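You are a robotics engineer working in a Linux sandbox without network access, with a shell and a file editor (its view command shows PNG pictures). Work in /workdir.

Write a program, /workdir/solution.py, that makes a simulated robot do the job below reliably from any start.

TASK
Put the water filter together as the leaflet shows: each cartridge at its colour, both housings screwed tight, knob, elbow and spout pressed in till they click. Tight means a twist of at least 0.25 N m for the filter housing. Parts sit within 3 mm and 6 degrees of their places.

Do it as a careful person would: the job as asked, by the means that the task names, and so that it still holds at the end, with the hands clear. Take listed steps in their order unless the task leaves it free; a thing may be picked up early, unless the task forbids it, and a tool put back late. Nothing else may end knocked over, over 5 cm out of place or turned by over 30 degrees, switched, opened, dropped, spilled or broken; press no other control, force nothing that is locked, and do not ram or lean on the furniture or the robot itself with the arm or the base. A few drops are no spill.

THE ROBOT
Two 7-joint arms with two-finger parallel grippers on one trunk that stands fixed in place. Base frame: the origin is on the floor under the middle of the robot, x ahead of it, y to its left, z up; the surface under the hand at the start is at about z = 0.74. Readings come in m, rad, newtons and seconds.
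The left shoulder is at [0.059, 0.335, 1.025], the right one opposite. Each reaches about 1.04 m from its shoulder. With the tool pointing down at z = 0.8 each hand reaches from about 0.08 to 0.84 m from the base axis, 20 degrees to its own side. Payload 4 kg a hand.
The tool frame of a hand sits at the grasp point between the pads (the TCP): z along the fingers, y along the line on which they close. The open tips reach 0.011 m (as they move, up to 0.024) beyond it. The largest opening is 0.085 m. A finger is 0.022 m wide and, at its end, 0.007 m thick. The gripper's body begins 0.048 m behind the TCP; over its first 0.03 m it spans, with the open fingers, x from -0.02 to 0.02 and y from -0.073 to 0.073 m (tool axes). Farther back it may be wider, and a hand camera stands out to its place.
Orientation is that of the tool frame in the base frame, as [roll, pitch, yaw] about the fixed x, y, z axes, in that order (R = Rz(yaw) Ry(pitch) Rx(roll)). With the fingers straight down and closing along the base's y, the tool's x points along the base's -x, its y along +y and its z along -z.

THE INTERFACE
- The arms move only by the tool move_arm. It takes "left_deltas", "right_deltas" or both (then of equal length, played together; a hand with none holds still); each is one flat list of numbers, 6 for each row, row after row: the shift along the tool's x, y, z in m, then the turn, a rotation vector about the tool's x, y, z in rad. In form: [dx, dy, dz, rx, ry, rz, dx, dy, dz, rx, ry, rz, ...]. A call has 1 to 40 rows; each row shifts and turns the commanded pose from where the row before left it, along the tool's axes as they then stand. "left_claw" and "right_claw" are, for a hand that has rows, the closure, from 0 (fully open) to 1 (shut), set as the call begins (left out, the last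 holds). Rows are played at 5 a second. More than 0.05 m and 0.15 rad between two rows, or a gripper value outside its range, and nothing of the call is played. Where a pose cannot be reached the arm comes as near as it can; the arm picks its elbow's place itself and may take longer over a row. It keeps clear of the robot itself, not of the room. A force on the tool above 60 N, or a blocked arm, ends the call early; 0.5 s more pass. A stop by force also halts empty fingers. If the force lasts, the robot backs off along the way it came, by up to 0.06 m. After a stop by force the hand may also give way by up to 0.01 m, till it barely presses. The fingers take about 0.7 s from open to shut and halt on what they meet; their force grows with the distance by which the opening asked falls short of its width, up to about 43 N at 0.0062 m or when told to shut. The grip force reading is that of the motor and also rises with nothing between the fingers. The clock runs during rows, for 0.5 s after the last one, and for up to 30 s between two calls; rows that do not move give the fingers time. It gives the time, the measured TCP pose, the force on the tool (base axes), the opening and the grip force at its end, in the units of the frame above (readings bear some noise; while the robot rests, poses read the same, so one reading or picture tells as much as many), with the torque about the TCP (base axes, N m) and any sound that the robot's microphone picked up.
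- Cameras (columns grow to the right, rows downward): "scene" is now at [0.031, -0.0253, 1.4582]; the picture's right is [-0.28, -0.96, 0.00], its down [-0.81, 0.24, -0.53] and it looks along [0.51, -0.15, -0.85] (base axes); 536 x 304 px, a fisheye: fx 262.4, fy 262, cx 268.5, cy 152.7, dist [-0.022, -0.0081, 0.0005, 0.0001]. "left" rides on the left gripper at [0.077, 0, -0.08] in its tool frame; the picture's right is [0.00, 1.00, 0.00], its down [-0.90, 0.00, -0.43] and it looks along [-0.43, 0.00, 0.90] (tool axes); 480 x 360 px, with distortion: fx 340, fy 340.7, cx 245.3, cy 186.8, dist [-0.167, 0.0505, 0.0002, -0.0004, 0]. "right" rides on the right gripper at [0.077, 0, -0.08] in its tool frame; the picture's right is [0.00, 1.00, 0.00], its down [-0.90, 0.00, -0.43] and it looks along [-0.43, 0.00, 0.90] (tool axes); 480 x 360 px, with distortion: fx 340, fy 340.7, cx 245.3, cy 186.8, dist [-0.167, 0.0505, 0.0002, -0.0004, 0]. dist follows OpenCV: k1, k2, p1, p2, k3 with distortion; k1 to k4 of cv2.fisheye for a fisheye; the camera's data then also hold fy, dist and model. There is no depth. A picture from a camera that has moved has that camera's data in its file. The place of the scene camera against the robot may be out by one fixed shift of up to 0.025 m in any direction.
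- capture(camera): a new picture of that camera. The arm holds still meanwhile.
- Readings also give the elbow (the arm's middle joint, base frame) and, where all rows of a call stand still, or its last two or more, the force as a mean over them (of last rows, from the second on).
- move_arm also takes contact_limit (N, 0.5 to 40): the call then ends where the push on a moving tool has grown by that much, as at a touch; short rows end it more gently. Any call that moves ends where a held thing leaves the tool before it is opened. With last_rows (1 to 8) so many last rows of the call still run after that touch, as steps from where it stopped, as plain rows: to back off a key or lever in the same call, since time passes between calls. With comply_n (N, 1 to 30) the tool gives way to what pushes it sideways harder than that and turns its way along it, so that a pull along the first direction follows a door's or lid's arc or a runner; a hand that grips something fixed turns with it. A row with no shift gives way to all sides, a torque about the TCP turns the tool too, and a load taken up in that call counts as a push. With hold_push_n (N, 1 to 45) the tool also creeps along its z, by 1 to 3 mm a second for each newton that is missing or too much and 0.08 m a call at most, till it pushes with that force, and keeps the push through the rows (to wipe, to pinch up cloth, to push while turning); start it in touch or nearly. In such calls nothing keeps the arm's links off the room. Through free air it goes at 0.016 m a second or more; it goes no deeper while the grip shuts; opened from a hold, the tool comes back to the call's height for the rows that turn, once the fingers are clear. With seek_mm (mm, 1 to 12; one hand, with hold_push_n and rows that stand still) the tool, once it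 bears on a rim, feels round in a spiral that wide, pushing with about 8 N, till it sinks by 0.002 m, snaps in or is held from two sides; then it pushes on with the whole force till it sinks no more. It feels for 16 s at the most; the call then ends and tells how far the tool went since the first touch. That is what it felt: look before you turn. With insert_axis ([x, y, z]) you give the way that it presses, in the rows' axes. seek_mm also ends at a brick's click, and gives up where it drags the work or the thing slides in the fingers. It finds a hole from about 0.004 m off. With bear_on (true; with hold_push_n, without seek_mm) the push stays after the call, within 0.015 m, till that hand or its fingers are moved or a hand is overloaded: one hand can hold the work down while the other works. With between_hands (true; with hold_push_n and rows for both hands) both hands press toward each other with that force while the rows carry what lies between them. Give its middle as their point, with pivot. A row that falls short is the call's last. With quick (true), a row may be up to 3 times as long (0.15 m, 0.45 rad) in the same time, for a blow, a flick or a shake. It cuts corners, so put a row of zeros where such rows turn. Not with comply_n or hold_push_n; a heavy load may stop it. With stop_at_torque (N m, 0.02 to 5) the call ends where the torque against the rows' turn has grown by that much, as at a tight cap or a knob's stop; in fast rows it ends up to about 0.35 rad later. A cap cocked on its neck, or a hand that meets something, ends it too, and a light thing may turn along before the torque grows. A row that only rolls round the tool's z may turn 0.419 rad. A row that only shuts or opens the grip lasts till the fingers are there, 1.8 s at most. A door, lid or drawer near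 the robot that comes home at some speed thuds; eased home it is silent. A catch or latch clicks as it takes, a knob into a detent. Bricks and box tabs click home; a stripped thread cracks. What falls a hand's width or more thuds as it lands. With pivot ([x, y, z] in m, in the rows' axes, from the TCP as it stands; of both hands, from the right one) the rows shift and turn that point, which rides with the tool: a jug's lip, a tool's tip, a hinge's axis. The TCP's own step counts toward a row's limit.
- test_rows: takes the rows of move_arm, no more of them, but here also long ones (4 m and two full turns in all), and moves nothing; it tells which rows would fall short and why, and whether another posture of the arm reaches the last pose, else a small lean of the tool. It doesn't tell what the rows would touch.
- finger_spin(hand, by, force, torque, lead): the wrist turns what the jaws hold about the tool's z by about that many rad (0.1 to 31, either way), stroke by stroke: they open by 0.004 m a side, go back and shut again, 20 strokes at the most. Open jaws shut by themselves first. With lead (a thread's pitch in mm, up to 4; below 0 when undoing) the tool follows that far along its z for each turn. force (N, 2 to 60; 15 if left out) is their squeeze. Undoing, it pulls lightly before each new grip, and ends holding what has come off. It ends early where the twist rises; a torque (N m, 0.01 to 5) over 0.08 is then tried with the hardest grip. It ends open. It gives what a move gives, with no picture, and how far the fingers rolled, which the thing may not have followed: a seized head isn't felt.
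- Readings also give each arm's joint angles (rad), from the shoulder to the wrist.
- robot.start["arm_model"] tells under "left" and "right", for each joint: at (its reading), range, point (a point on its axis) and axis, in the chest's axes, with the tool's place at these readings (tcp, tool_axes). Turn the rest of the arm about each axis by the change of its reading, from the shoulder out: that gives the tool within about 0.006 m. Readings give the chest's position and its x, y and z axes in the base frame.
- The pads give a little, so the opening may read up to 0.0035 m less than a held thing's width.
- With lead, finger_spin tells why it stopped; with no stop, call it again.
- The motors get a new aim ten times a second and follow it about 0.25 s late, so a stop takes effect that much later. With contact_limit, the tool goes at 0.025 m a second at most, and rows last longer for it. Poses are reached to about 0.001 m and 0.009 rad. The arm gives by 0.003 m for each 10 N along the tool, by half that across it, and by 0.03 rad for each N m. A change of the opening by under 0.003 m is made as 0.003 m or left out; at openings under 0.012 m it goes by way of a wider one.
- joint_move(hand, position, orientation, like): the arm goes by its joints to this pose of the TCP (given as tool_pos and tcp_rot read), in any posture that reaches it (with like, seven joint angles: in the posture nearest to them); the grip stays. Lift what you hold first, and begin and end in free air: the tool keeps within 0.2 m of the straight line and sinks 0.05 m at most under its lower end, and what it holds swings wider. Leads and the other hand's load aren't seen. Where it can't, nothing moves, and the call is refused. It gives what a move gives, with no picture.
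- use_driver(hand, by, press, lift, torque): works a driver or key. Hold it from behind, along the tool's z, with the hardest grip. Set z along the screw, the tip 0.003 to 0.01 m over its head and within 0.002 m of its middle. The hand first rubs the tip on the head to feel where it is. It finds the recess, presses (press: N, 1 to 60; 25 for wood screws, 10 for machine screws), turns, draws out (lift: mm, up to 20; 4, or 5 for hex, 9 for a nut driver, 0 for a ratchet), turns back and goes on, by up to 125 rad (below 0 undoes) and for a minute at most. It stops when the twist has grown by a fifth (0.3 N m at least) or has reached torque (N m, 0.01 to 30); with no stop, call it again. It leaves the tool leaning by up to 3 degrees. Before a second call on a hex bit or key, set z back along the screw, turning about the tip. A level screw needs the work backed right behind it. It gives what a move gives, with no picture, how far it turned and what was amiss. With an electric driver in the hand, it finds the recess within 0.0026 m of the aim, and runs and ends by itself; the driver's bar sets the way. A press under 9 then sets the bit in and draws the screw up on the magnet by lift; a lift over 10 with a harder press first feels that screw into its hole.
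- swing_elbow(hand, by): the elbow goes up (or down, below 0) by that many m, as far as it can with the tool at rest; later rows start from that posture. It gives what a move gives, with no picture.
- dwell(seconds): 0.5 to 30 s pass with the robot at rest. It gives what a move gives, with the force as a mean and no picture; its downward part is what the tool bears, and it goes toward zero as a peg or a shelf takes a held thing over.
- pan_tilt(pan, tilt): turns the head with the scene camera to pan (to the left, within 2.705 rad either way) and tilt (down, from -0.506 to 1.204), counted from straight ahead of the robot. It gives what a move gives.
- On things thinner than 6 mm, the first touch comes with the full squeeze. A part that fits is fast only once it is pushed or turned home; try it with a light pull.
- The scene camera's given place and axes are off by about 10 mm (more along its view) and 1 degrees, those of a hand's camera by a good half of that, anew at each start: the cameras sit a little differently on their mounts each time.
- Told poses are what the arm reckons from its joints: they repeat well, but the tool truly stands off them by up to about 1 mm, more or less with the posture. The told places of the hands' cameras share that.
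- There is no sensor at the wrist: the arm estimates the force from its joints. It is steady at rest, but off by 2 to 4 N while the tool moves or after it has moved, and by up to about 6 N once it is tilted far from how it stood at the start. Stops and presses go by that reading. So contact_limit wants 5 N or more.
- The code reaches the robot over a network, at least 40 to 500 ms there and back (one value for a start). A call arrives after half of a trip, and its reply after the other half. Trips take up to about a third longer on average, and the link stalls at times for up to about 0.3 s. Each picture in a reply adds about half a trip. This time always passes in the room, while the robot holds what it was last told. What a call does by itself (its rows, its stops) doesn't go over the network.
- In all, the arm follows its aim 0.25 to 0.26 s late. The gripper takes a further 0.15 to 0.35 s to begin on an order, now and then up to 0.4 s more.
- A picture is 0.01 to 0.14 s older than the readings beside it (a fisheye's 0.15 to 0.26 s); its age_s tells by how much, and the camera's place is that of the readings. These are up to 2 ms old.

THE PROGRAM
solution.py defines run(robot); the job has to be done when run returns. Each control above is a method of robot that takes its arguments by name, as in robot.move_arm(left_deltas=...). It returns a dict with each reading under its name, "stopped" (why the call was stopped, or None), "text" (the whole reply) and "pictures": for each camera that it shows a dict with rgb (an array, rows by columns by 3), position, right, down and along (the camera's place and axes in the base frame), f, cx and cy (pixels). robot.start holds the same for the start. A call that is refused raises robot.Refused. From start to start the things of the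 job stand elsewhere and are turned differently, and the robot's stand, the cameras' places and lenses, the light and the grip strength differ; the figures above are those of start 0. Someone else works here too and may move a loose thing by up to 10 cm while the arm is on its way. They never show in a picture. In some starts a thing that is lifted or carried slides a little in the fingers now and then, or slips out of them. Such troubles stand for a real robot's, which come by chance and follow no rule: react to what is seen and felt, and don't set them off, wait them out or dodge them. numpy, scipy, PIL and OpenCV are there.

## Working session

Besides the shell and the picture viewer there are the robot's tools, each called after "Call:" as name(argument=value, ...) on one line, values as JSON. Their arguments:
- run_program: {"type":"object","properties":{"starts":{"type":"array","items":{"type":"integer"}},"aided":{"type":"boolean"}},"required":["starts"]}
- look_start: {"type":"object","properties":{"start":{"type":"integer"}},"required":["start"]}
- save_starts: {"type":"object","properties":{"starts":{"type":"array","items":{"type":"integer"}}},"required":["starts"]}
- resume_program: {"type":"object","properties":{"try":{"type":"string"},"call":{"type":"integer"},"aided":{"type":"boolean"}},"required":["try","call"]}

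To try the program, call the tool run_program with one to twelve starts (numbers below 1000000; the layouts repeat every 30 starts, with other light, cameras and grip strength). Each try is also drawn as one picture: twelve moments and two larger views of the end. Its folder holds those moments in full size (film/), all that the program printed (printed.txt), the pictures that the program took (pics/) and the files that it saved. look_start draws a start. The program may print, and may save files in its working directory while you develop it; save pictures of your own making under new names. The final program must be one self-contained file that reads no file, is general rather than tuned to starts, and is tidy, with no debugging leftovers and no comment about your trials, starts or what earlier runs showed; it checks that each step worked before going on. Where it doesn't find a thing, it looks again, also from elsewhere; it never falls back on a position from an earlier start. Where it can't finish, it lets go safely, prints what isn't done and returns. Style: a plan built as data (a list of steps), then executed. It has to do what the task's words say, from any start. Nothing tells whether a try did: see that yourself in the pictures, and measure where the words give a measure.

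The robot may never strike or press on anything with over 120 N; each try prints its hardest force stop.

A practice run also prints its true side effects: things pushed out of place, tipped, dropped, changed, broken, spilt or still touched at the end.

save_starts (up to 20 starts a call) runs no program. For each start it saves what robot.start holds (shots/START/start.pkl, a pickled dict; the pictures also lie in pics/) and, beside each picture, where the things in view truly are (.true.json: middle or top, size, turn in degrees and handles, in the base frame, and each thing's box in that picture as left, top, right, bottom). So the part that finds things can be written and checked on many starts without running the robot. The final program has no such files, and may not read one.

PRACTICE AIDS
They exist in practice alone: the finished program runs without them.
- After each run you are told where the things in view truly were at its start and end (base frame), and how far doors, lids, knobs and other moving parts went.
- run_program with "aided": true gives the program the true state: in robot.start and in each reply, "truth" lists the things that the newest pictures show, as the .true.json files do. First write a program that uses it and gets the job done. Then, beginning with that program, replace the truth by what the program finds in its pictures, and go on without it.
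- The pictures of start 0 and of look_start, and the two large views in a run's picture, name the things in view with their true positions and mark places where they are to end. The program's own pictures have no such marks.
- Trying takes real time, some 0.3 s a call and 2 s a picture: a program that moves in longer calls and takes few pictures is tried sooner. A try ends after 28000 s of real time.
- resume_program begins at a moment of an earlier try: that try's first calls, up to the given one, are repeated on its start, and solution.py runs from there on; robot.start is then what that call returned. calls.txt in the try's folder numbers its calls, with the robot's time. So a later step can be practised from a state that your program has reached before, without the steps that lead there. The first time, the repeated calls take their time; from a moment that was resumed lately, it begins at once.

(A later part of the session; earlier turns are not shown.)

```bash
cd /workdir; wc -l src/*; cat src/75_job*
```

```text
    10 src/00_head.py
    95 src/10_geometry.py
   167 src/20_solids.py
    51 src/30_things.py
    93 src/35_kinds.py
    89 src/40_arm.py
   212 src/50_view.py
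   171 src/55_search.py
   217 src/57_scene.py
   262 src/60_motion.py
   221 src/62_grips.py
   181 src/70_lookout.py
   432 src/75_job.py
    41 src/80_plan.py
  2242 total
# ---------------------------------------------------------------- the work

STROKE, TWIST = 2.1, 0.5
DEEPER = {SEAL: 0.003, CENTRER: 0.0015}

# Ways of the closed fingertips at a sealing ring: how far out from its seat towards its high side, and how high.
WIPE, NUDGE = mm((21, 23), (21, 18.5), (24, 14), (25, 6)), mm((-50, 20), (-50, 2), (-30, 2))


def deviation(T, seat, kind):
    """How far a pose is from a seat: sideways, upwards, in its tilt and, unless the kind is round, in its turn."""
    D = inverse(seat) @ T
    return np.hypot(*D[:2, 3]), D[2, 3], angle_between(D[:3, 2], UP), 0.0 if kind.round else np.arctan2(D[1, 0], D[0, 0])


class Job(Lookout):
    """Takes the parts up and fits them to the base."""

    def seat_of(self, step):
        return self.scene.base.T @ pose(p=mm(*step.seat))

    def at_seat(self, step, within):
        """The parts of the step's kind that are known to lie no farther than this beside its seat."""
        return [part for part in self.scene.parts if part.kind is step.kind and part.T is not None
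                and deviation(part.T, self.seat_of(step), part.kind)[0] < within]

    def turned(self, step, T, angle):
        """A pose turned clockwise about a seat's axis, and lowered as by a thread."""
        axis = self.seat_of(step)
        return axis @ pose(about(2, -angle), -0.0005 * angle * UP) @ inverse(axis) @ T

    def look_at_seat(self, hand, step, height, wanted=2, keep_clear=()):
        """Views of a spot over a seat from so many sides, each set right by what it shows of the base.

        This hand stays where it is, the other one goes round if need be.
        """
        point, helper = mm(*step.seat) + height * UP, self.other(hand)
        spots = apply(self.scene.base.T, [point, point - min(height, 0.02) * UP])
        views = [self.view(one) for one in (hand, helper)[:wanted] if one.faces(spots[0])]
        shown = self.scene.track_base(views, point)
        while len(shown) < wanted and len(views) < 4 and self.watch(helper, spots, [view.eye for view in views], keep_clear):
            views.append(self.view(helper))
            shown = self.scene.track_base(shown + views[-1:], point)
        if not shown:
            self.base_lost = True
            raise Mishap("the base is not where it was")
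        return shown

    # Picking up, passing on and putting down.

    def close_in(self, hand, part, grip, distances, locate):
        """Nears a part along the fingers, measuring its place anew before each leg, and grips it."""
        for distance in distances:
            locate()
            if hand.feel(backed(part.T @ grip.T, distance)) > 0.004:
                raise Mishap(f"the {hand.side} hand met something on its way to the {part.kind.name}")
        hand.shut(grip.width)

    def take(self, hand, part, grip):
        way_out, views, planned = FITTINGS[part.kind].way_out, [], part.middle
        settled = part.T[2, 2] > 0.9995 and part.kind is not SEAL or part.kind.stem and abs(part.T[2, 2]) < 0.01

        def locate():
            views.append(self.view(hand))
            share = self.scene.track(part, views, STANDING if settled else LYING)
            moved = np.linalg.norm(part.middle - planned)
            if not share or moved > 0.007:
                raise (Moved if share > 0.6 and moved < 0.012 else Mishap)(f"the {part.kind.name} is not where it was")

        self.park(self.other(hand))
        hand.jaws(grip.opening)
        self.travel(hand, way_out(part.T @ grip.T))
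        try:
            self.close_in(hand, part, grip, (0.035, -DEEPER.get(part.kind, 0.0)), locate)
        except Mishap as trouble:
            if not isinstance(trouble, Moved):
                hand.shunned.append(part.T @ grip.T)
                part.lose()
            raise
        part.fast = self.scene.on_base(part) and hand.feel(shifted(hand.T, 0.015 * UP), force=12.0) > 0.006
        if part.fast:
            hand.jaws(grip.opening)
            raise Mishap(f"the {part.kind.name} is held fast")
        part.rest, part.swivelled = part.T[:3, :3], False
        hand.part, hand.grip, hand.refuge = part, grip, way_out(part.T @ grip.T)[-1]
        hand.retreat()

    def let_go(self, hand, release):
        """Opens the jaws, gives way to whatever they meet in that, and draws back, clear of what a ring lies round."""
        outwards = -0.1 * place(inverse(hand.grip.T), hand.part.kind.middle)[1]
        hand.part, before = None, hand.T
        hand.jaws(hand.grip.width + release)
        hand.rows([0, 1.3 * difference(before, hand.T)[1] + outwards, 0, 0, 0, 0])
        hand.refuge = backed(hand.T, 0.075)
        hand.feel(backed(hand.T, 0.024))
        hand.retreat()

    def measure_grip(self, hand, views):
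        part = hand.part
        part.T = hand.T @ inverse(hand.grip.T)
        if not self.scene.track(part, views, HELD, hand.T[:3, :3]):
            raise Mishap(f"the {part.kind.name} cannot be made out in the fingers")
        hand.grip = hand.grip._replace(T=inverse(part.T) @ hand.T)

    def hand_over(self, giver, grip):
        """Holds the part out, so that the other hand takes it with this grip."""
        taker, part, count = self.other(giver), giver.part, 4000
        spots = pose(Rotation.random(count, self.chance).as_matrix(),
                     self.chance.uniform(mm(430, -150, 880), mm(700, 150, 1080), (count, 3)))
        ways = {giver: lambda T: [T, backed(T, 0.075)], taker: lambda T: [backed(T, 0.09), T]}
        cost = 3 * spots[:, 2, 3]
        for hand, held in (giver, giver.grip), (taker, grip):
            usable = np.isfinite(cost)
            tools = spots[usable] @ held.T
            cost[usable] += rated(hand, tools[None], [held[1:]], ways[hand], self.fixtures(part), 1.9, 0.03)[0]
            cost[usable] += 10 * np.maximum(0.15 - hand.outward * backed(tools, hand.arm.hand)[:, 1, 3], 0)
        if not np.isfinite(cost.min()):
            raise Mishap("the hands find no place to meet")
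        self.park(taker)
        self.travel(giver, ways[giver](spots[cost.argmin()] @ giver.grip.T))
        taker.jaws(grip.opening)
        self.travel(taker, ways[taker](part.T @ grip.T))
        self.close_in(taker, part, grip, (0.03, 0.0), lambda: self.measure_grip(giver, list(map(self.view, self.hands))))
        taker.part, taker.grip, taker.refuge = part, grip, None
        self.let_go(giver, FITTINGS[part.kind].release)

    def set_down(self, hand, planner=None):
        """Lays the held part on a free spot of the board; with a planner, on one from which it can be fitted."""
        part, board, count = hand.part, self.scene.board, 1500
        kind, fitting, upright = part.kind, FITTINGS[part.kind], self.chance.random(count) < 0.3
        R = any_turns(count, self.chance) @ np.where(upright[:, None, None], np.eye(3), part.rest)
        T = pose(R, apply(board.T, self.chance.uniform(mm(-260, -120, 0), mm(260, 80, 0), (count, 3))) - R @ kind.middle)
        foot, lowest = ((apply(T, balls[:, :3])[..., 2] - balls[:, 3]).min(axis=1)
                        for balls in (kind.balls, carried(hand.grip.T, hand.balls())))
        T = shifted(T, (TABLE_HEIGHT + BOARD_TOP / 1000 + 0.002 - lowest)[:, None] * UP)
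        obstacles = self.fixtures(part)
        around = Solids(self.scene.solids(part, board)[1:] + board.solids()[2:])
        room = (around.distance(apply(T, kind.balls[:, :3]), 0.1) - kind.balls[:, 3]).min(axis=1)
        cost = rated(hand, (T @ hand.grip.T)[None], [hand.grip[1:]], fitting.way_out, obstacles, 1.65, 0.0)[0]
        cost += np.where((room > 0.015) & (foot < lowest + 0.02), 200 * (foot - lowest) - 15 * room, np.inf)
        cost += upright * (3.0 if kind.stem else 0.3)
        cost += 4 * np.linalg.norm(T[:, :2, 3] - mm(550, 0), axis=1) + self.chance.random(count) * 0.5
        best = [k for k in np.argsort(cost)[:12] if np.isfinite(cost[k])]
        if not best:
            raise Mishap(f"there is no free spot for the {kind.name}")
        spot = T[next((k for k in best if planner and np.isfinite(planner.best_pick(T[k], obstacles)[0])), best[0])]
        tool = spot @ hand.grip.T
        self.park(self.other(hand))
        self.travel(hand, fitting.way_out(tool)[::-1])
        hand.feel(shifted(tool, -0.003 * UP))
        self.let_go(hand, fitting.release)
        views = [self.view(hand)]
        if self.scene.track(part, views, ADRIFT):
            part.T = self.scene.fit(part, part.T, views).T
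        else:
            part.lose()

    # Fitting.

    def fetch(self, step, planner):
        """Picks up the part of the step's kind that suits its seat best; returns the hand that holds it."""
        options = []
        for part in self.at_seat(step, 0.04) or self.at_seat(step, np.inf):
            cost, hand, grip = planner.best_pick(part.T, self.fixtures(part))
            if hand is None:
                cost, hand, grip = planner.any_pick(part.T, self.fixtures(part), self.chance)
                cost += 10
            towards_seat = np.sign(step.seat[0]) * place(inverse(self.scene.base.T), part.middle)[0]
            options.append((cost - 6 * towards_seat, hand, part, grip))
        _, hand, part, grip = min(options, key=lambda option: option[0])
        if hand is None:
            part.lose()
            raise Mishap(f"there is no way to grip the {part.kind.name}")
        self.take(hand, part, grip)
        return hand

    def bring(self, step):
        """Gets a part to the step's seat, passing it from hand to hand or laying it down anew if need be."""
        planner = Planner(self.hands, FITTINGS[step.kind], self.seat_of(step))
        for _ in range(5):
            hand = next((hand for hand in self.hands if hand.part), None)
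            if hand is None:
                self.find_lost(step.kind)
                hand = self.fetch(step, planner)
            part, obstacles = hand.part, self.fixtures(hand.part)
            cost, tool = planner.best_seating(hand, hand.grip, obstacles)
            passing, grip = planner.best_taking(self.other(hand), hand.grip, obstacles) if cost > 1.5 else (np.inf, None)
            if passing < cost:
                self.hand_over(hand, grip)
            elif np.isfinite(cost):
                self.insert(hand, step, tool)
                return part
            else:
                self.set_down(hand, planner)
        raise Mishap(f"the {step.kind.name} could not be got into a grip that fits")

    def hover(self, hand, tools, height):
        """Takes the held part to this height over its seat, for the first of these seating poses that can be reached."""
        fitting = FITTINGS[hand.part.kind]
        cost = hand.rate(fitting.way_in(np.array(tools))[1:3], hand_balls(hand.width), self.fixtures(hand.part),
                         fitting.room - 0.002)
        tool = next(compress(tools, np.isfinite(cost)), None)
        if tool is None:
            raise Mishap(f"the {hand.part.kind.name} has shifted in the fingers")
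        hand.feel(shifted(tool, height * UP))
        return tool

    def line_up(self, hand, step, height, keep_clear):
        """Brings the held part right over its seat, at this height; returns the tool's pose that would seat it."""
        part = hand.part
        for _ in range(4):
            self.measure_grip(hand, self.look_at_seat(hand, step, height, 2, keep_clear))
            seat = self.seat_of(step)
            if part.kind.round:
                seat = pose(frame(seat[:3, 2], part.T[:3, 0]), seat[:3, 3])
            aside, above, tilt, turn = deviation(part.T, seat, part.kind)
            askew = max(tilt, abs(turn))
            as_held = [shifted(hand.T, seat[:3, 3] - part.T[:3, 3])] if askew < 0.06 else []
            tool = self.hover(hand, [seat @ hand.grip.T] + as_held, height)
            if aside < 0.0018 and askew < 0.04 and above < height + 0.006:
                break
        return tool

    def true_up(self, hand, step, tool, height, keep_clear):
        """Turns the held part to point the right way, as seen from above; returns the tool's pose that would seat it."""
        part, watcher, seat = hand.part, self.other(hand), self.seat_of(step)
        top = part.kind.probes[np.argsort(part.kind.probes[:, 2])[-4:], :3]
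        if self.watch(watcher, apply(part.T, top), apply(seat, [(9, 0, 0)] + [(0, 9, 0)] * 3), keep_clear, 0.85):
            for _ in range(3):
                turned = part.T @ pose(about(2, [-0.3, -0.15, 0.15, 0.3]))
                if self.scene.track(part, [self.view(watcher)], SEATED, elsewhere=turned) < 0.55:
                    break
                turn = deviation(part.T, seat, part.kind)[3]
                hand.grip = hand.grip._replace(T=inverse(seat) @ self.turned(step, tool, turn))
                tool = self.hover(hand, [seat @ hand.grip.T], height)
                if abs(turn) < 0.04:
                    break
        return tool

    def lower(self, hand, tool, height, enough, push=0):
        """Lowers the held part towards this height over its seat; if it sticks, feels for the way in, and then pushes."""
        def sticks():
            return hand.T[2, 3] > tool[2, 3] + enough

        hand.feel(shifted(tool, height * UP))
        if sticks():
            hand.seek()
            hand.feel(pose(tool[:3, :3], np.r_[hand.T[:2, 3], tool[2, 3] + height]))
        if sticks() and push:
            hand.push(min(push, 25))
        if sticks():
            raise Mishap(f"the {hand.part.kind.name} did not go in")

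    def insert(self, hand, step, tool):
        part, fitting, watcher = hand.part, FITTINGS[step.kind], self.other(hand)
        way, seat = fitting.way_in(tool), self.seat_of(step)
        swept = [item for T in way[1:] for item in hand_solids(T, hand.width + 0.01)]
        self.park(watcher)
        self.travel(hand, way)
        heights = *fitting.entries, fitting.entries[0] + max(part.kind.heart[2] * bool(part.kind.stem), 0.015)
        self.watch(watcher, [place(seat, height * UP) for height in heights], [(way[1] @ hand.mount)[:3, 3]], swept)
        for entry, following in zip(fitting.entries, (*fitting.entries[1:], None)):
            tool = self.line_up(hand, step, entry + 0.004, swept)
            if following:
                self.lower(hand, tool, following + 0.004, following + 0.01)
        if part.kind is SPOUT:
            tool = self.true_up(hand, step, tool, entry + 0.004, swept)
        self.lower(hand, tool, fitting.rest - 0.003, fitting.sunk, fitting.push)
        if fitting.push and not part.fast:
            hand.push(fitting.push)
        self.let_go(hand, fitting.release)

    def inspect(self, part, step):
        """Measures where a part lies that has been let go at its seat; how it is turned shows best from above."""
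        heart = place(self.seat_of(step), part.kind.heart)
        hand = min(self.hands, key=lambda hand: np.linalg.norm(hand.T[:3, 3] - heart))
        if not part.kind.round and step.finish:
            top = place(self.seat_of(step), 2 * part.kind.middle[2] * UP)
            self.aim_camera(hand, top, top + 0.17 * UP + LEEWAY / 2, 20 * np.linalg.norm(LEEWAY, axis=1))
        views = self.look_at_seat(hand, step, part.kind.heart[2])
        if not self.scene.track(part, views, SEATED if part.kind.stem else ADRIFT, elsewhere=[self.seat_of(step)]):
            part.lose()
            raise Mishap(f"the {part.kind.name} is not at its seat")

    # Finishing what is on its seat but not yet home.

    def reach_over(self, part, step, offset, holds, gap, way=lambda T: [T]):
        """Brings the hand that is best placed just over a spot by a part's seat; returns it and the tool's pose there."""
        grips, seat = Grips(part.kind, holds, (gap,)), shifted(self.seat_of(step), offset)
        tools = seat @ grips.T
        costs = np.array([rated(hand, tools, grips.jaws, lambda T: [shifted(T, 0.06 * UP), *way(T)], self.fixtures(part), 0.8)
                          for hand in self.hands]) + grips.cost[:, None]
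        if not np.isfinite(costs.min()):
            raise Mishap(f"no hand reaches the {part.kind.name} at its seat")
        side, *index = cheapest(costs)
        hand, grip = self.hands[side], grips.one(*index)
        self.park(self.other(hand))
        hand.jaws(grip.opening)
        self.travel(hand, [shifted(seat @ grip.T, 0.06 * UP), *way(seat @ grip.T)])
        self.look_at_seat(hand, step, 0.0, 1, hand_solids(seat @ grip.T, grip.opening))
        return hand, shifted(self.seat_of(step), offset) @ grip.T

    def slip_down(self, part, step):
        """Nudges a sealing ring that hangs beside its seat nearer, or wipes its high side over the edge of the boss."""
        seat = self.seat_of(step)
        beside = deviation(part.T, seat, part.kind)[0] > 0.005
        out = unit((seat[:3, 3] - place(part.T, 0.024 * UP)) * (1, 1, 0))
        spots = [r * out + z * UP for r, z in (NUDGE if beside else WIPE)]
        hand, tool = self.reach_over(part, step, spots[1], from_above(0, 5.7, steepest=20), 0)
        first, *rest = (shifted(tool, spot - spots[1]) for spot in spots)
        hand.feel(first)
        hand.feel(*rest, step=0.002, force=8.0 if beside else 18.0)
        hand.retreat()

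    def swivel(self, part, step, angle):
        """Turns an elbow clockwise in its port."""
        hand, tool = self.reach_over(part, step, 0.001 * UP, from_above(14.6, 36.5), 8)
        if hand.feel(shifted(tool, 0.02 * UP), tool) > 0.004:
            raise Mishap(f"the fingers did not get round the {part.kind.name}")
        opening, rest = hand.opening, hand.force
        hand.shut(0.0146)
        count = int(abs(angle) / 0.05) + 1
        hand.rows([hand.giving_way(rest)] + [difference(tool, self.turned(step, tool, angle / count))] * count)
        hand.jaws(opening)
        part.swivelled = True
        hand.retreat()

    def press_home(self, part, step):
        """Once a part points the right way, presses on its top till it clicks; a centring ring, till it is down.

        What is measured of a part's turn after it has been swivelled is as much the camera's error as its own.
        """
        turn = deviation(part.T, self.seat_of(step), part.kind)[3] * (0.5 if part.swivelled else 1.0)
        if abs(turn) > 0.045:
            return self.swivel(part, step, turn)
        hand, tool = self.reach_over(part, step, 0 * UP, FITTINGS[part.kind].presses, 0)
        clicks = hand.clicks
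        hand.feel(shifted(tool, 0.015 * UP), shifted(tool, -0.003 * UP))
        for force in 40.0, 52.0:
            if hand.clicks == clicks:
                hand.push(force)
            if hand.clicks > clicks or part.kind is CENTRER and hand.T[2, 3] < tool[2, 3] + 0.0045:
                part.fast = True
                break
        hand.retreat()

    def screw_tight(self, part, step):
        """Turns a housing down its thread, stroke by stroke, till it bears a firm twist."""
        def arc(angle):
            count = int(abs(angle) / 0.135) + 1
            return [difference(tool, self.turned(step, tool, angle / count))] * count

        height = deviation(part.T, self.seat_of(step), part.kind)[1]
        hand, tool = self.reach_over(part, step, height * UP, from_above(48.5, 90, 14, steepest=20), 6,
                                     lambda T: [self.turned(step, T, angle) for angle in np.linspace(0, STROKE, 5)])
        if hand.feel(shifted(tool, 0.04 * UP), tool) > 0.004:
            raise Mishap("the fingers did not get round the housing")
        opening = hand.opening
        for _ in range(16):
            idle, rest, start = hand.torque[2], hand.force, hand.T
            hand.shut(0.048)
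            stuck = hand.rows([hand.giving_way(rest)] + arc(STROKE), stop_at_torque=TWIST)["stopped"]
            for _ in range(6 if stuck else 0):
                if hand.torque[2] - idle > 1.2 * TWIST:
                    break
                hand.rows(arc(0.012)[0] + hand.giving_way(rest) / 2)
            loaded, easing = hand.torque[2], hand.giving_way(rest)
            hand.jaws(opening)
            part.fast = bool(stuck) and loaded - hand.torque[2] > 0.75 * TWIST
            if part.fast:
                break
            hand.rows([easing] + arc(-np.linalg.norm(difference(start, hand.T)[3:]) if stuck else -STROKE))
        hand.refuge = shifted(hand.T, 0.06 * UP)
        hand.retreat()

    # Steps.

    def is_on(self, part, step):
        """Whether a part is on its guide, if not yet home."""
        aside, above, tilt, turn = deviation(part.T, self.seat_of(step), part.kind)
        widest, steepest = {SEAL: (0.014, 0.5), CENTRER: (0.005, 0.3)}.get(part.kind, (0.005, 0.15))
        return aside < widest and tilt < steepest and above < FITTINGS[part.kind].sunk + 0.003 and abs(turn) < 0.5

    def is_home(self, part, step):
        aside, above, tilt, turn = deviation(part.T, self.seat_of(step), part.kind)
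        if step.fastened:
            return part.fast and aside < 0.007 and above < 0.004 and max(tilt, abs(turn)) < 0.15
        return aside < 0.003 and -0.005 < above < 0.002 and tilt < 0.09

    def advance(self, step, afresh):
        """Does what a step still lacks, and checks it; afresh, a part that lies on the seat is taken up again."""
        if self.base_lost:
            self.find_base()
        for hand in self.hands:
            if hand.part and afresh:
                self.set_down(hand)
        part = None
        if not any(hand.part for hand in self.hands):
            self.find_lost(step.kind)
            part = next(iter(self.at_seat(step, 0.016)), None)
        if part:
            self.inspect(part, step)
        stuck = part and not part.fast and (not step.finish or afresh and part.kind not in (CENTRER, HOUSING))
        if not part or not self.is_home(part, step) and (stuck or not self.is_on(part, step)):
            part = self.bring(step)
            self.inspect(part, step)
        for _ in range(3):
            if step.finish and self.is_on(part, step) and not self.is_home(part, step):
                step.finish(self, part, step)
                self.inspect(part, step)
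        if not self.is_home(part, step):
            raise Mishap(f"the {part.kind.name} is not home")
        self.scene.join(part, pose(p=mm(*step.seat)))

    def recover(self):
        """Takes both hands back into free air."""
        self.keep_above(None)
        for hand in self.hands:
            if hand.part is None and hand.width < hand.opening - 0.002:
                hand.jaws(hand.opening)
            if hand.refuge is not None and np.linalg.norm(hand.T[:3, 3] - hand.refuge[:3, 3]) > 0.005:
                hand.play([hand.refuge], 0.006)

    def withdraw(self):
        """Lays down what is still held, and takes the hands clear."""
        for hand in self.hands:
            if hand.part:
                self.set_down(hand)
        for hand in self.hands:
            self.park(hand)
```

```bash
cd /workdir; cat src/60_motion* src/80_plan*; cat dev/ed.py
```

```text
# ---------------------------------------------------------------- motion

SWIVELS = (0.0, 0.45, 0.9)
TRUNK = post(0, 0, 0, 1200, 200, BLACK) + post(0, 0, 1200, 1580, 130, BLACK)


class Mishap(Exception):
    """Something did not go as planned; the step has to be taken up anew."""


class NoWay(Mishap):
    """A hand finds no way to where it should go, and has not moved."""


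class Moved(Mishap):
    """A part has been seen clearly, but in another place than the plan was made for."""


def tool_pose(reading, side):
    return pose(Rotation.from_euler("xyz", reading[side + "_tcp_rot"]).as_matrix(), reading[side + "_tool_pos"])


class Hand:
    """One arm with its gripper and camera.

    While it holds a part, grip is the tool's pose in that part's frame with the jaws' widths.
    Its refuge is a free pose that it can return to along a straight line, and idle the force that it read there.
    It shuns the poses in which it has failed to pick something up.
    """

    def __init__(self, robot, side, readings):
        start = robot.start
        self.robot, self.side, self.readings = robot, side, readings
        self.arm = Arm(start["arm_model"][side], pose(np.transpose(start["chest axes"]), start["chest position"]))
        self.outward = np.sign(self.arm.shoulder[1])
        self.camera = Camera(start["pictures"][side])
        self.mount = inverse(self.T) @ View(self.camera, start["pictures"][side]).told
        self.part = self.grip = self.refuge = None
        self.opening, self.clicks, self.idle, self.shunned = FULL_OPENING, 0, self.force, []

    @property
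    def T(self):
        return tool_pose(self.readings, self.side)

    @property
    def q(self):
        return np.array(self.readings[self.side + "_joint angles"])

    @property
    def width(self):
        return float(np.clip(self.readings[self.side + "_gripper_width"], 0.0, FULL_OPENING))

    @property
    def force(self):
        return np.array(self.readings[self.side + "_wrist_force"])

    @property
    def torque(self):
        return np.array(self.readings[self.side + "_ft_torque"])

    def solids(self):
        """The hand and its arm, as something that hides things and stands in the other arm's way."""
        _, elbow, wrist = self.arm.forward(self.q)
        links = rod(1000 * self.arm.shoulder, 1000 * elbow, 55, BLACK) + rod(1000 * elbow, 1000 * wrist, 50, BLACK)
        return hand_solids(self.T, self.width) + links

    def balls(self):
        """Balls, in the tool's frame, that fill the hand and what it holds."""
        own = hand_balls(self.width)
        return own if self.part is None else np.r_[own, carried(inverse(self.grip.T), self.part.kind.balls)]

    def faces(self, point):
        """Whether a point lies near enough before the camera to be measured."""
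        p = place(inverse(self.T @ self.mount), point)
        return p[2] < 0.35 and self.camera.inside(self.camera.project(p), -60)

    # Planning.

    def gaps(self, T, elbow, wrist, balls, obstacles):
        """The room round each of the hand's balls and along the arm, for a stack of postures."""
        along = np.array([0.0, 0.2, 0.4, 0.6, 0.8, 1.0])[:, None]
        links = elbow[..., None, :] + along * (wrist - elbow)[..., None, :]
        small = balls[:, 3] < 0.015
        return np.concatenate([obstacles.distance(apply(T, balls[small, :3]), 0.05) - balls[small, 3],
                               obstacles.distance(apply(T, balls[~small, :3])) - balls[~small, 3] - 0.003,
                               obstacles.distance(links) - 0.06], axis=-1)

    def postures(self, paths):
        """For straight paths of tool poses (n, k, 4, 4): the cost of the best posture, its joints, elbow and wrist."""
        q, elbow, wrist, spare = (np.array(a) for a in zip(*(self.arm.sketch(paths, self.outward * swivel)
                                                             for swivel in SWIVELS)))
        margin = np.minimum(self.arm.margin(q), np.abs(q[..., 5]) - 0.1).min(axis=-1)
        spare, jump = spare.min(axis=-1), np.abs(np.diff(q, axis=-2, prepend=q[..., :1, :])).max(axis=(-1, -2))
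        cost = (np.maximum(0.6 - margin, 0) + 15 * np.maximum(0.04 - spare, 0) + 2 * np.maximum(1 - spare / 0.025, 0) ** 2
                + 0.1 * jump + 0.04 * np.abs(q[..., 0, :] - self.q).max(axis=-1) + 0.1 * np.abs(np.array(SWIVELS) - 0.4)[:, None])
        cost[(margin < 0.15) | (spare < 0.008) | (jump > 1.2)] = np.inf
        pick = cost.argmin(axis=0), np.arange(len(paths))
        return cost[pick], q[pick], elbow[pick], wrist[pick]

    def rate(self, path, balls, obstacles, room=0.0007):
        """A cost for each of n paths, given as a list of stacks (n, 4, 4); endless where one cannot be followed."""
        paths, balls = np.stack(path, axis=1), balls[np.argsort(balls[:, 3])]
        cost, _, elbow, wrist = self.postures(paths)
        usable, fine = np.flatnonzero(np.isfinite(cost)), np.sum(balls[:, 3] < 0.004)
        for chunk in np.array_split(usable, len(usable) // 150 + 1):
            gaps = self.gaps(paths[chunk], elbow[chunk], wrist[chunk], balls, obstacles).min(axis=1)
            crowding = np.sum(np.maximum(1 - (gaps - room) / (0.007 + max(room, 0)), 0) ** 2, axis=1)
            cost[chunk] += np.where(gaps.min(axis=1, initial=1.0) > room, 0.25 * np.sqrt(crowding), np.inf)
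            cost[chunk] += 3 * np.maximum(1 - gaps[:, fine:].min(axis=1) / 0.01, 0) ** 2
            cost[chunk] += 25 * (0.04 - gaps[:, -6:].min(axis=1))
        return cost

    def route(self, goal, obstacles, chance):
        """Joint angles to pass on a way to the goal, found by growing a tree from either end.

        The way keeps clear of each group of obstacles, and comes close to one only where an end is close to it.
        """
        balls = self.balls()

        def room(q):
            return np.transpose([self.gaps(*self.arm.forward(q), balls, group).min(axis=-1) for group in obstacles])

        def free(a, b):
            q = np.linspace(a, b, int(np.linalg.norm((b - a) * [6, 6, 5, 5, 3, 3, 1]) / 0.1) + 3)
            from_ends = np.linalg.norm(q[:, None] - ends, axis=2, keepdims=True)
            needed = np.minimum(0.022, (end_room - 0.003 + 0.04 * from_ends).min(axis=1))
            return all(np.all(room(q[k::6]) > needed[k::6]) for k in (2, 5, 0, 3, 1, 4) if k < len(q))

        def sprout(q, towards):
            """A posture near q: with the tool higher up, or on the way to another one."""
            if chance.random() < 0.6:
                T = self.arm.forward(q)[0]
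                step = chance.normal(size=3) * 0.025 + chance.uniform(0, 0.15) * UP
                return self.arm.solve(backed(shifted(T, step), chance.uniform(-0.03, 0.06)), q)
            q = q + chance.random(7) * chance.random() * (towards - q)
            return q + chance.normal(size=7) * chance.uniform(0.03, 0.3) * [0.5, 0.5, 0.5, 0.7, 1, 1, 1]

        ends = np.array([self.q, goal])
        end_room = room(ends)
        trees = [[[q]] for q in ends]
        way = list(ends) if free(*ends) else None
        for turn in range(600):
            if way:
                break
            own, other = trees[turn % 2], trees[1 - turn % 2]
            stem = own[chance.integers(len(own))]
            aim = sprout(stem[-1], ends[1 - turn % 2])
            if aim is None or self.arm.margin(aim) < 0.1 or self.arm.sketch(self.arm.forward(aim)[0])[3] < 0.01:
                continue
            if free(stem[-1], aim):
                own.append(stem + [aim])
                nearest = sorted(other, key=lambda branch: np.linalg.norm(branch[-1] - aim))[:2]
                way = next(((own[-1] + branch[::-1])[::1 if turn % 2 == 0 else -1]
                            for branch in (other[0], *nearest) if free(aim, branch[-1])), None)
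        if not way:
            raise NoWay(f"no free way for the {self.side} hand")
        legs = []
        while len(way) > 1:
            way = way[next(k for k in range(len(way) - 1, 0, -1) if k == 1 or free(way[0], way[k])):]
            legs.append(way[0])
        return legs

    # Moving.

    def call(self, control, **arguments):
        reply = getattr(self.robot, control)(**arguments)
        self.readings.update(reply)
        part, click = self.part, "snap" in str(reply.get("heard"))
        self.clicks += click
        if part:
            part.T, part.fast = self.T @ inverse(self.grip.T), part.fast or click
            if self.width < self.grip.width - 0.0045:
                self.part = None
                part.lose()
                raise Mishap(f"the {part.kind.name} slipped out of the fingers")
        return reply

    def rows(self, rows, **options):
        return self.call("move_arm", **{self.side + "_deltas": np.ravel(rows).tolist()}, **options)

    def swing(self, q, splits=4):
        """Goes straight through the joints' space, in legs that keep the tool near a straight line."""
        tools = self.arm.forward(np.linspace(self.q, q, 11))[0]
        track, T = tools[:, :3, 3], tools[-1]
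        bow = np.linalg.norm(track - np.linspace(track[0], track[-1], 11), axis=1).max()
        if bow < 0.12 and track[:, 2].min() > min(track[0, 2], track[-1, 2]) - 0.03 or not splits:
            try:
                reply = self.call("joint_move", hand=self.side, position=T[:3, 3].tolist(), like=list(map(float, q)),
                                  orientation=Rotation.from_matrix(T[:3, :3]).as_euler("xyz").tolist())
            except self.robot.Refused:
                reply = None if splits else self.play(tools[1:], 0.03)
            if reply and reply["stopped"]:
                raise Mishap(f"the {self.side} arm was stopped: {reply['stopped']}")
            if reply:
                return
        self.swing((self.q + q) / 2, splits - 1)
        self.swing(q, splits - 1)

    def play(self, poses, step, turn=0.14, **options):
        """Moves the tool through these poses along straight lines, in rows no longer than step and turn."""
        rows, A = [], self.T
        for B in poses:
            shift, spin = np.split(difference(A, B), 2)
            n = int(max(np.linalg.norm(shift) / step, np.linalg.norm(spin) / turn)) + 1
            rows += [np.r_[shift @ rotation(spin * k / n) / n, spin / n] for k in range(n)]
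            A = B
        for first in range(0, len(rows), 40):
            reply = self.rows(rows[first:first + 40], **options)
            if reply["stopped"]:
                break
        return reply

    def slide(self, T, within=0.002, step=0.03):
        """Moves straight to a pose through free air, and makes up for what is missing."""
        for _ in range(3):
            reply = self.play([T], step)
            if reply["stopped"] and (self.part or "left the tool" not in reply["stopped"]):
                raise Mishap(f"the {self.side} arm was stopped: {reply['stopped']}")
            error = np.linalg.norm(difference(self.T, T) * [1, 1, 1, 0.05, 0.05, 0.05])
            if error < within:
                return
        if error > 0.005:
            raise Mishap(f"the {self.side} hand fell short of its aim")

    def retreat(self):
        self.slide(self.refuge, within=0.012)

    def feel(self, *poses, step=0.005, force=8.0):
        """Moves through poses till something is touched; returns how far short of the last one that was."""
        self.play(poses, step, contact_limit=force)
        return np.linalg.norm(self.T[:3, 3] - poses[-1][:3, 3])

    def seek(self):
        """Feels round in a small spiral for the way down."""
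        self.rows(np.zeros((6, 6)), hold_push_n=9.0, seek_mm=3.5, insert_axis=(-self.T[2, :3]).tolist())

    def push(self, most):
        """Presses straight down, ever harder, till something clicks or the force is that great, and eases off."""
        aim, clicks, width = self.T, self.clicks, self.width
        for _ in range(40):
            load = self.force - self.idle
            if self.clicks > clicks or load[2] > most or self.width < width - 0.002:
                break
            shift = np.r_[0.0001 * load[:2], -0.0015]
            if self.rows(np.r_[shift @ aim[:3, :3], 0, 0, 0])["stopped"]:
                return
            aim = shifted(aim, shift)
        self.rows(np.r_[difference(aim, self.T)[:3], 0, 0, 0])

    def giving_way(self, rest):
        """The row that takes the level load off the tool which has come on since it read this force."""
        return np.r_[0.00013 * ((self.force - rest) * (1, 1, 0)) @ self.T[:3, :3], 0, 0, 0]

    def shut(self, width):
        """Grips something that should be this wide."""
        self.rows(np.zeros(6), **{self.side + "_claw": 1.0})
        if abs(self.width - width) > 0.004:
            raise Mishap(f"the {self.side} hand closed to {1000 * self.width:.0f} mm, not to {1000 * width:.0f} mm")

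    def jaws(self, width):
        self.opening = width
        self.rows(np.zeros(6), **{self.side + "_claw": float(np.clip(1 - width / FULL_OPENING, 0, 1))})
# ---------------------------------------------------------------- the plan

# A seat is given in the base's frame (mm). A fastened part counts as home only after its click, press or twist.
Step = namedtuple("Step", "title kind seat finish fastened", defaults=(None, False))
WHITE_BOSS, ORANGE_BOSS = BOSSES["pleated"], BOSSES["resin"]
PLAN = [
    Step("sealing ring round the white boss", SEAL, (*WHITE_BOSS, DECK), Job.slip_down),
    Step("sealing ring round the orange boss", SEAL, (*ORANGE_BOSS, DECK), Job.slip_down),
    Step("pleated cartridge on the white boss", PLEATED, (*WHITE_BOSS, 58)),
    Step("resin cartridge on the orange boss", RESIN, (*ORANGE_BOSS, 58)),
    Step("centring ring on the pleated cartridge", CENTRER, (*WHITE_BOSS, 140), Job.press_home, True),
    Step("centring ring on the resin cartridge", CENTRER, (*ORANGE_BOSS, 140), Job.press_home, True),
    Step("housing screwed over the pleated cartridge", HOUSING, (*WHITE_BOSS, 48), Job.screw_tight, True),
    Step("housing screwed over the resin cartridge", HOUSING, (*ORANGE_BOSS, 48), Job.screw_tight, True),
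    Step("knob clicked onto the valve", KNOB, (*VALVE, 50), Job.press_home, True),
    Step("elbow clicked into the blue port", ELBOW, (*INLET, 46), Job.press_home, True),
    Step("spout clicked into the chrome port", SPOUT, (*OUTLET, 46), None, True),
]
ATTEMPTS = 10


def persist(job, title, action, attempts):
    """Tries an action, which is told the attempt's number, till it passes its own checks."""
    for attempt in range(attempts):
        try:
            job.recover()
            action(attempt)
            return True
        except (Mishap, job.robot.Refused, ValueError, IndexError) as trouble:
            print(f"{title}: {trouble}")
    return False


def run(robot):
    job, to_do = Job(robot), list(PLAN)
    if persist(job, "survey", lambda attempt: job.survey(), 2):
        while to_do and persist(job, to_do[0].title, lambda attempt: job.advance(to_do[0], attempt % 3 == 2), ATTEMPTS):
            print("done:", to_do.pop(0).title)
    persist(job, "hands clear", lambda attempt: job.withdraw(), 3)
    for step in to_do:
        print("not done:", step.title)
def sub(f, a, b, n=1):
    import glob
    f = glob.glob(f'/workdir/src/{f}*')[0] if f[0].isdigit() else f
    s = open(f).read(); assert s.count(a) >= 1, (f, a); open(f, 'w').write(s.replace(a, b, n))
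def between(f, a, b, new):
    import glob
    f = glob.glob(f'/workdir/src/{f}*')[0] if f[0].isdigit() else f
    s = open(f).read(); i = s.index(a); j = s.index(b, i) if b else len(s); open(f, 'w').write(s[:i] + new + s[j:])
```

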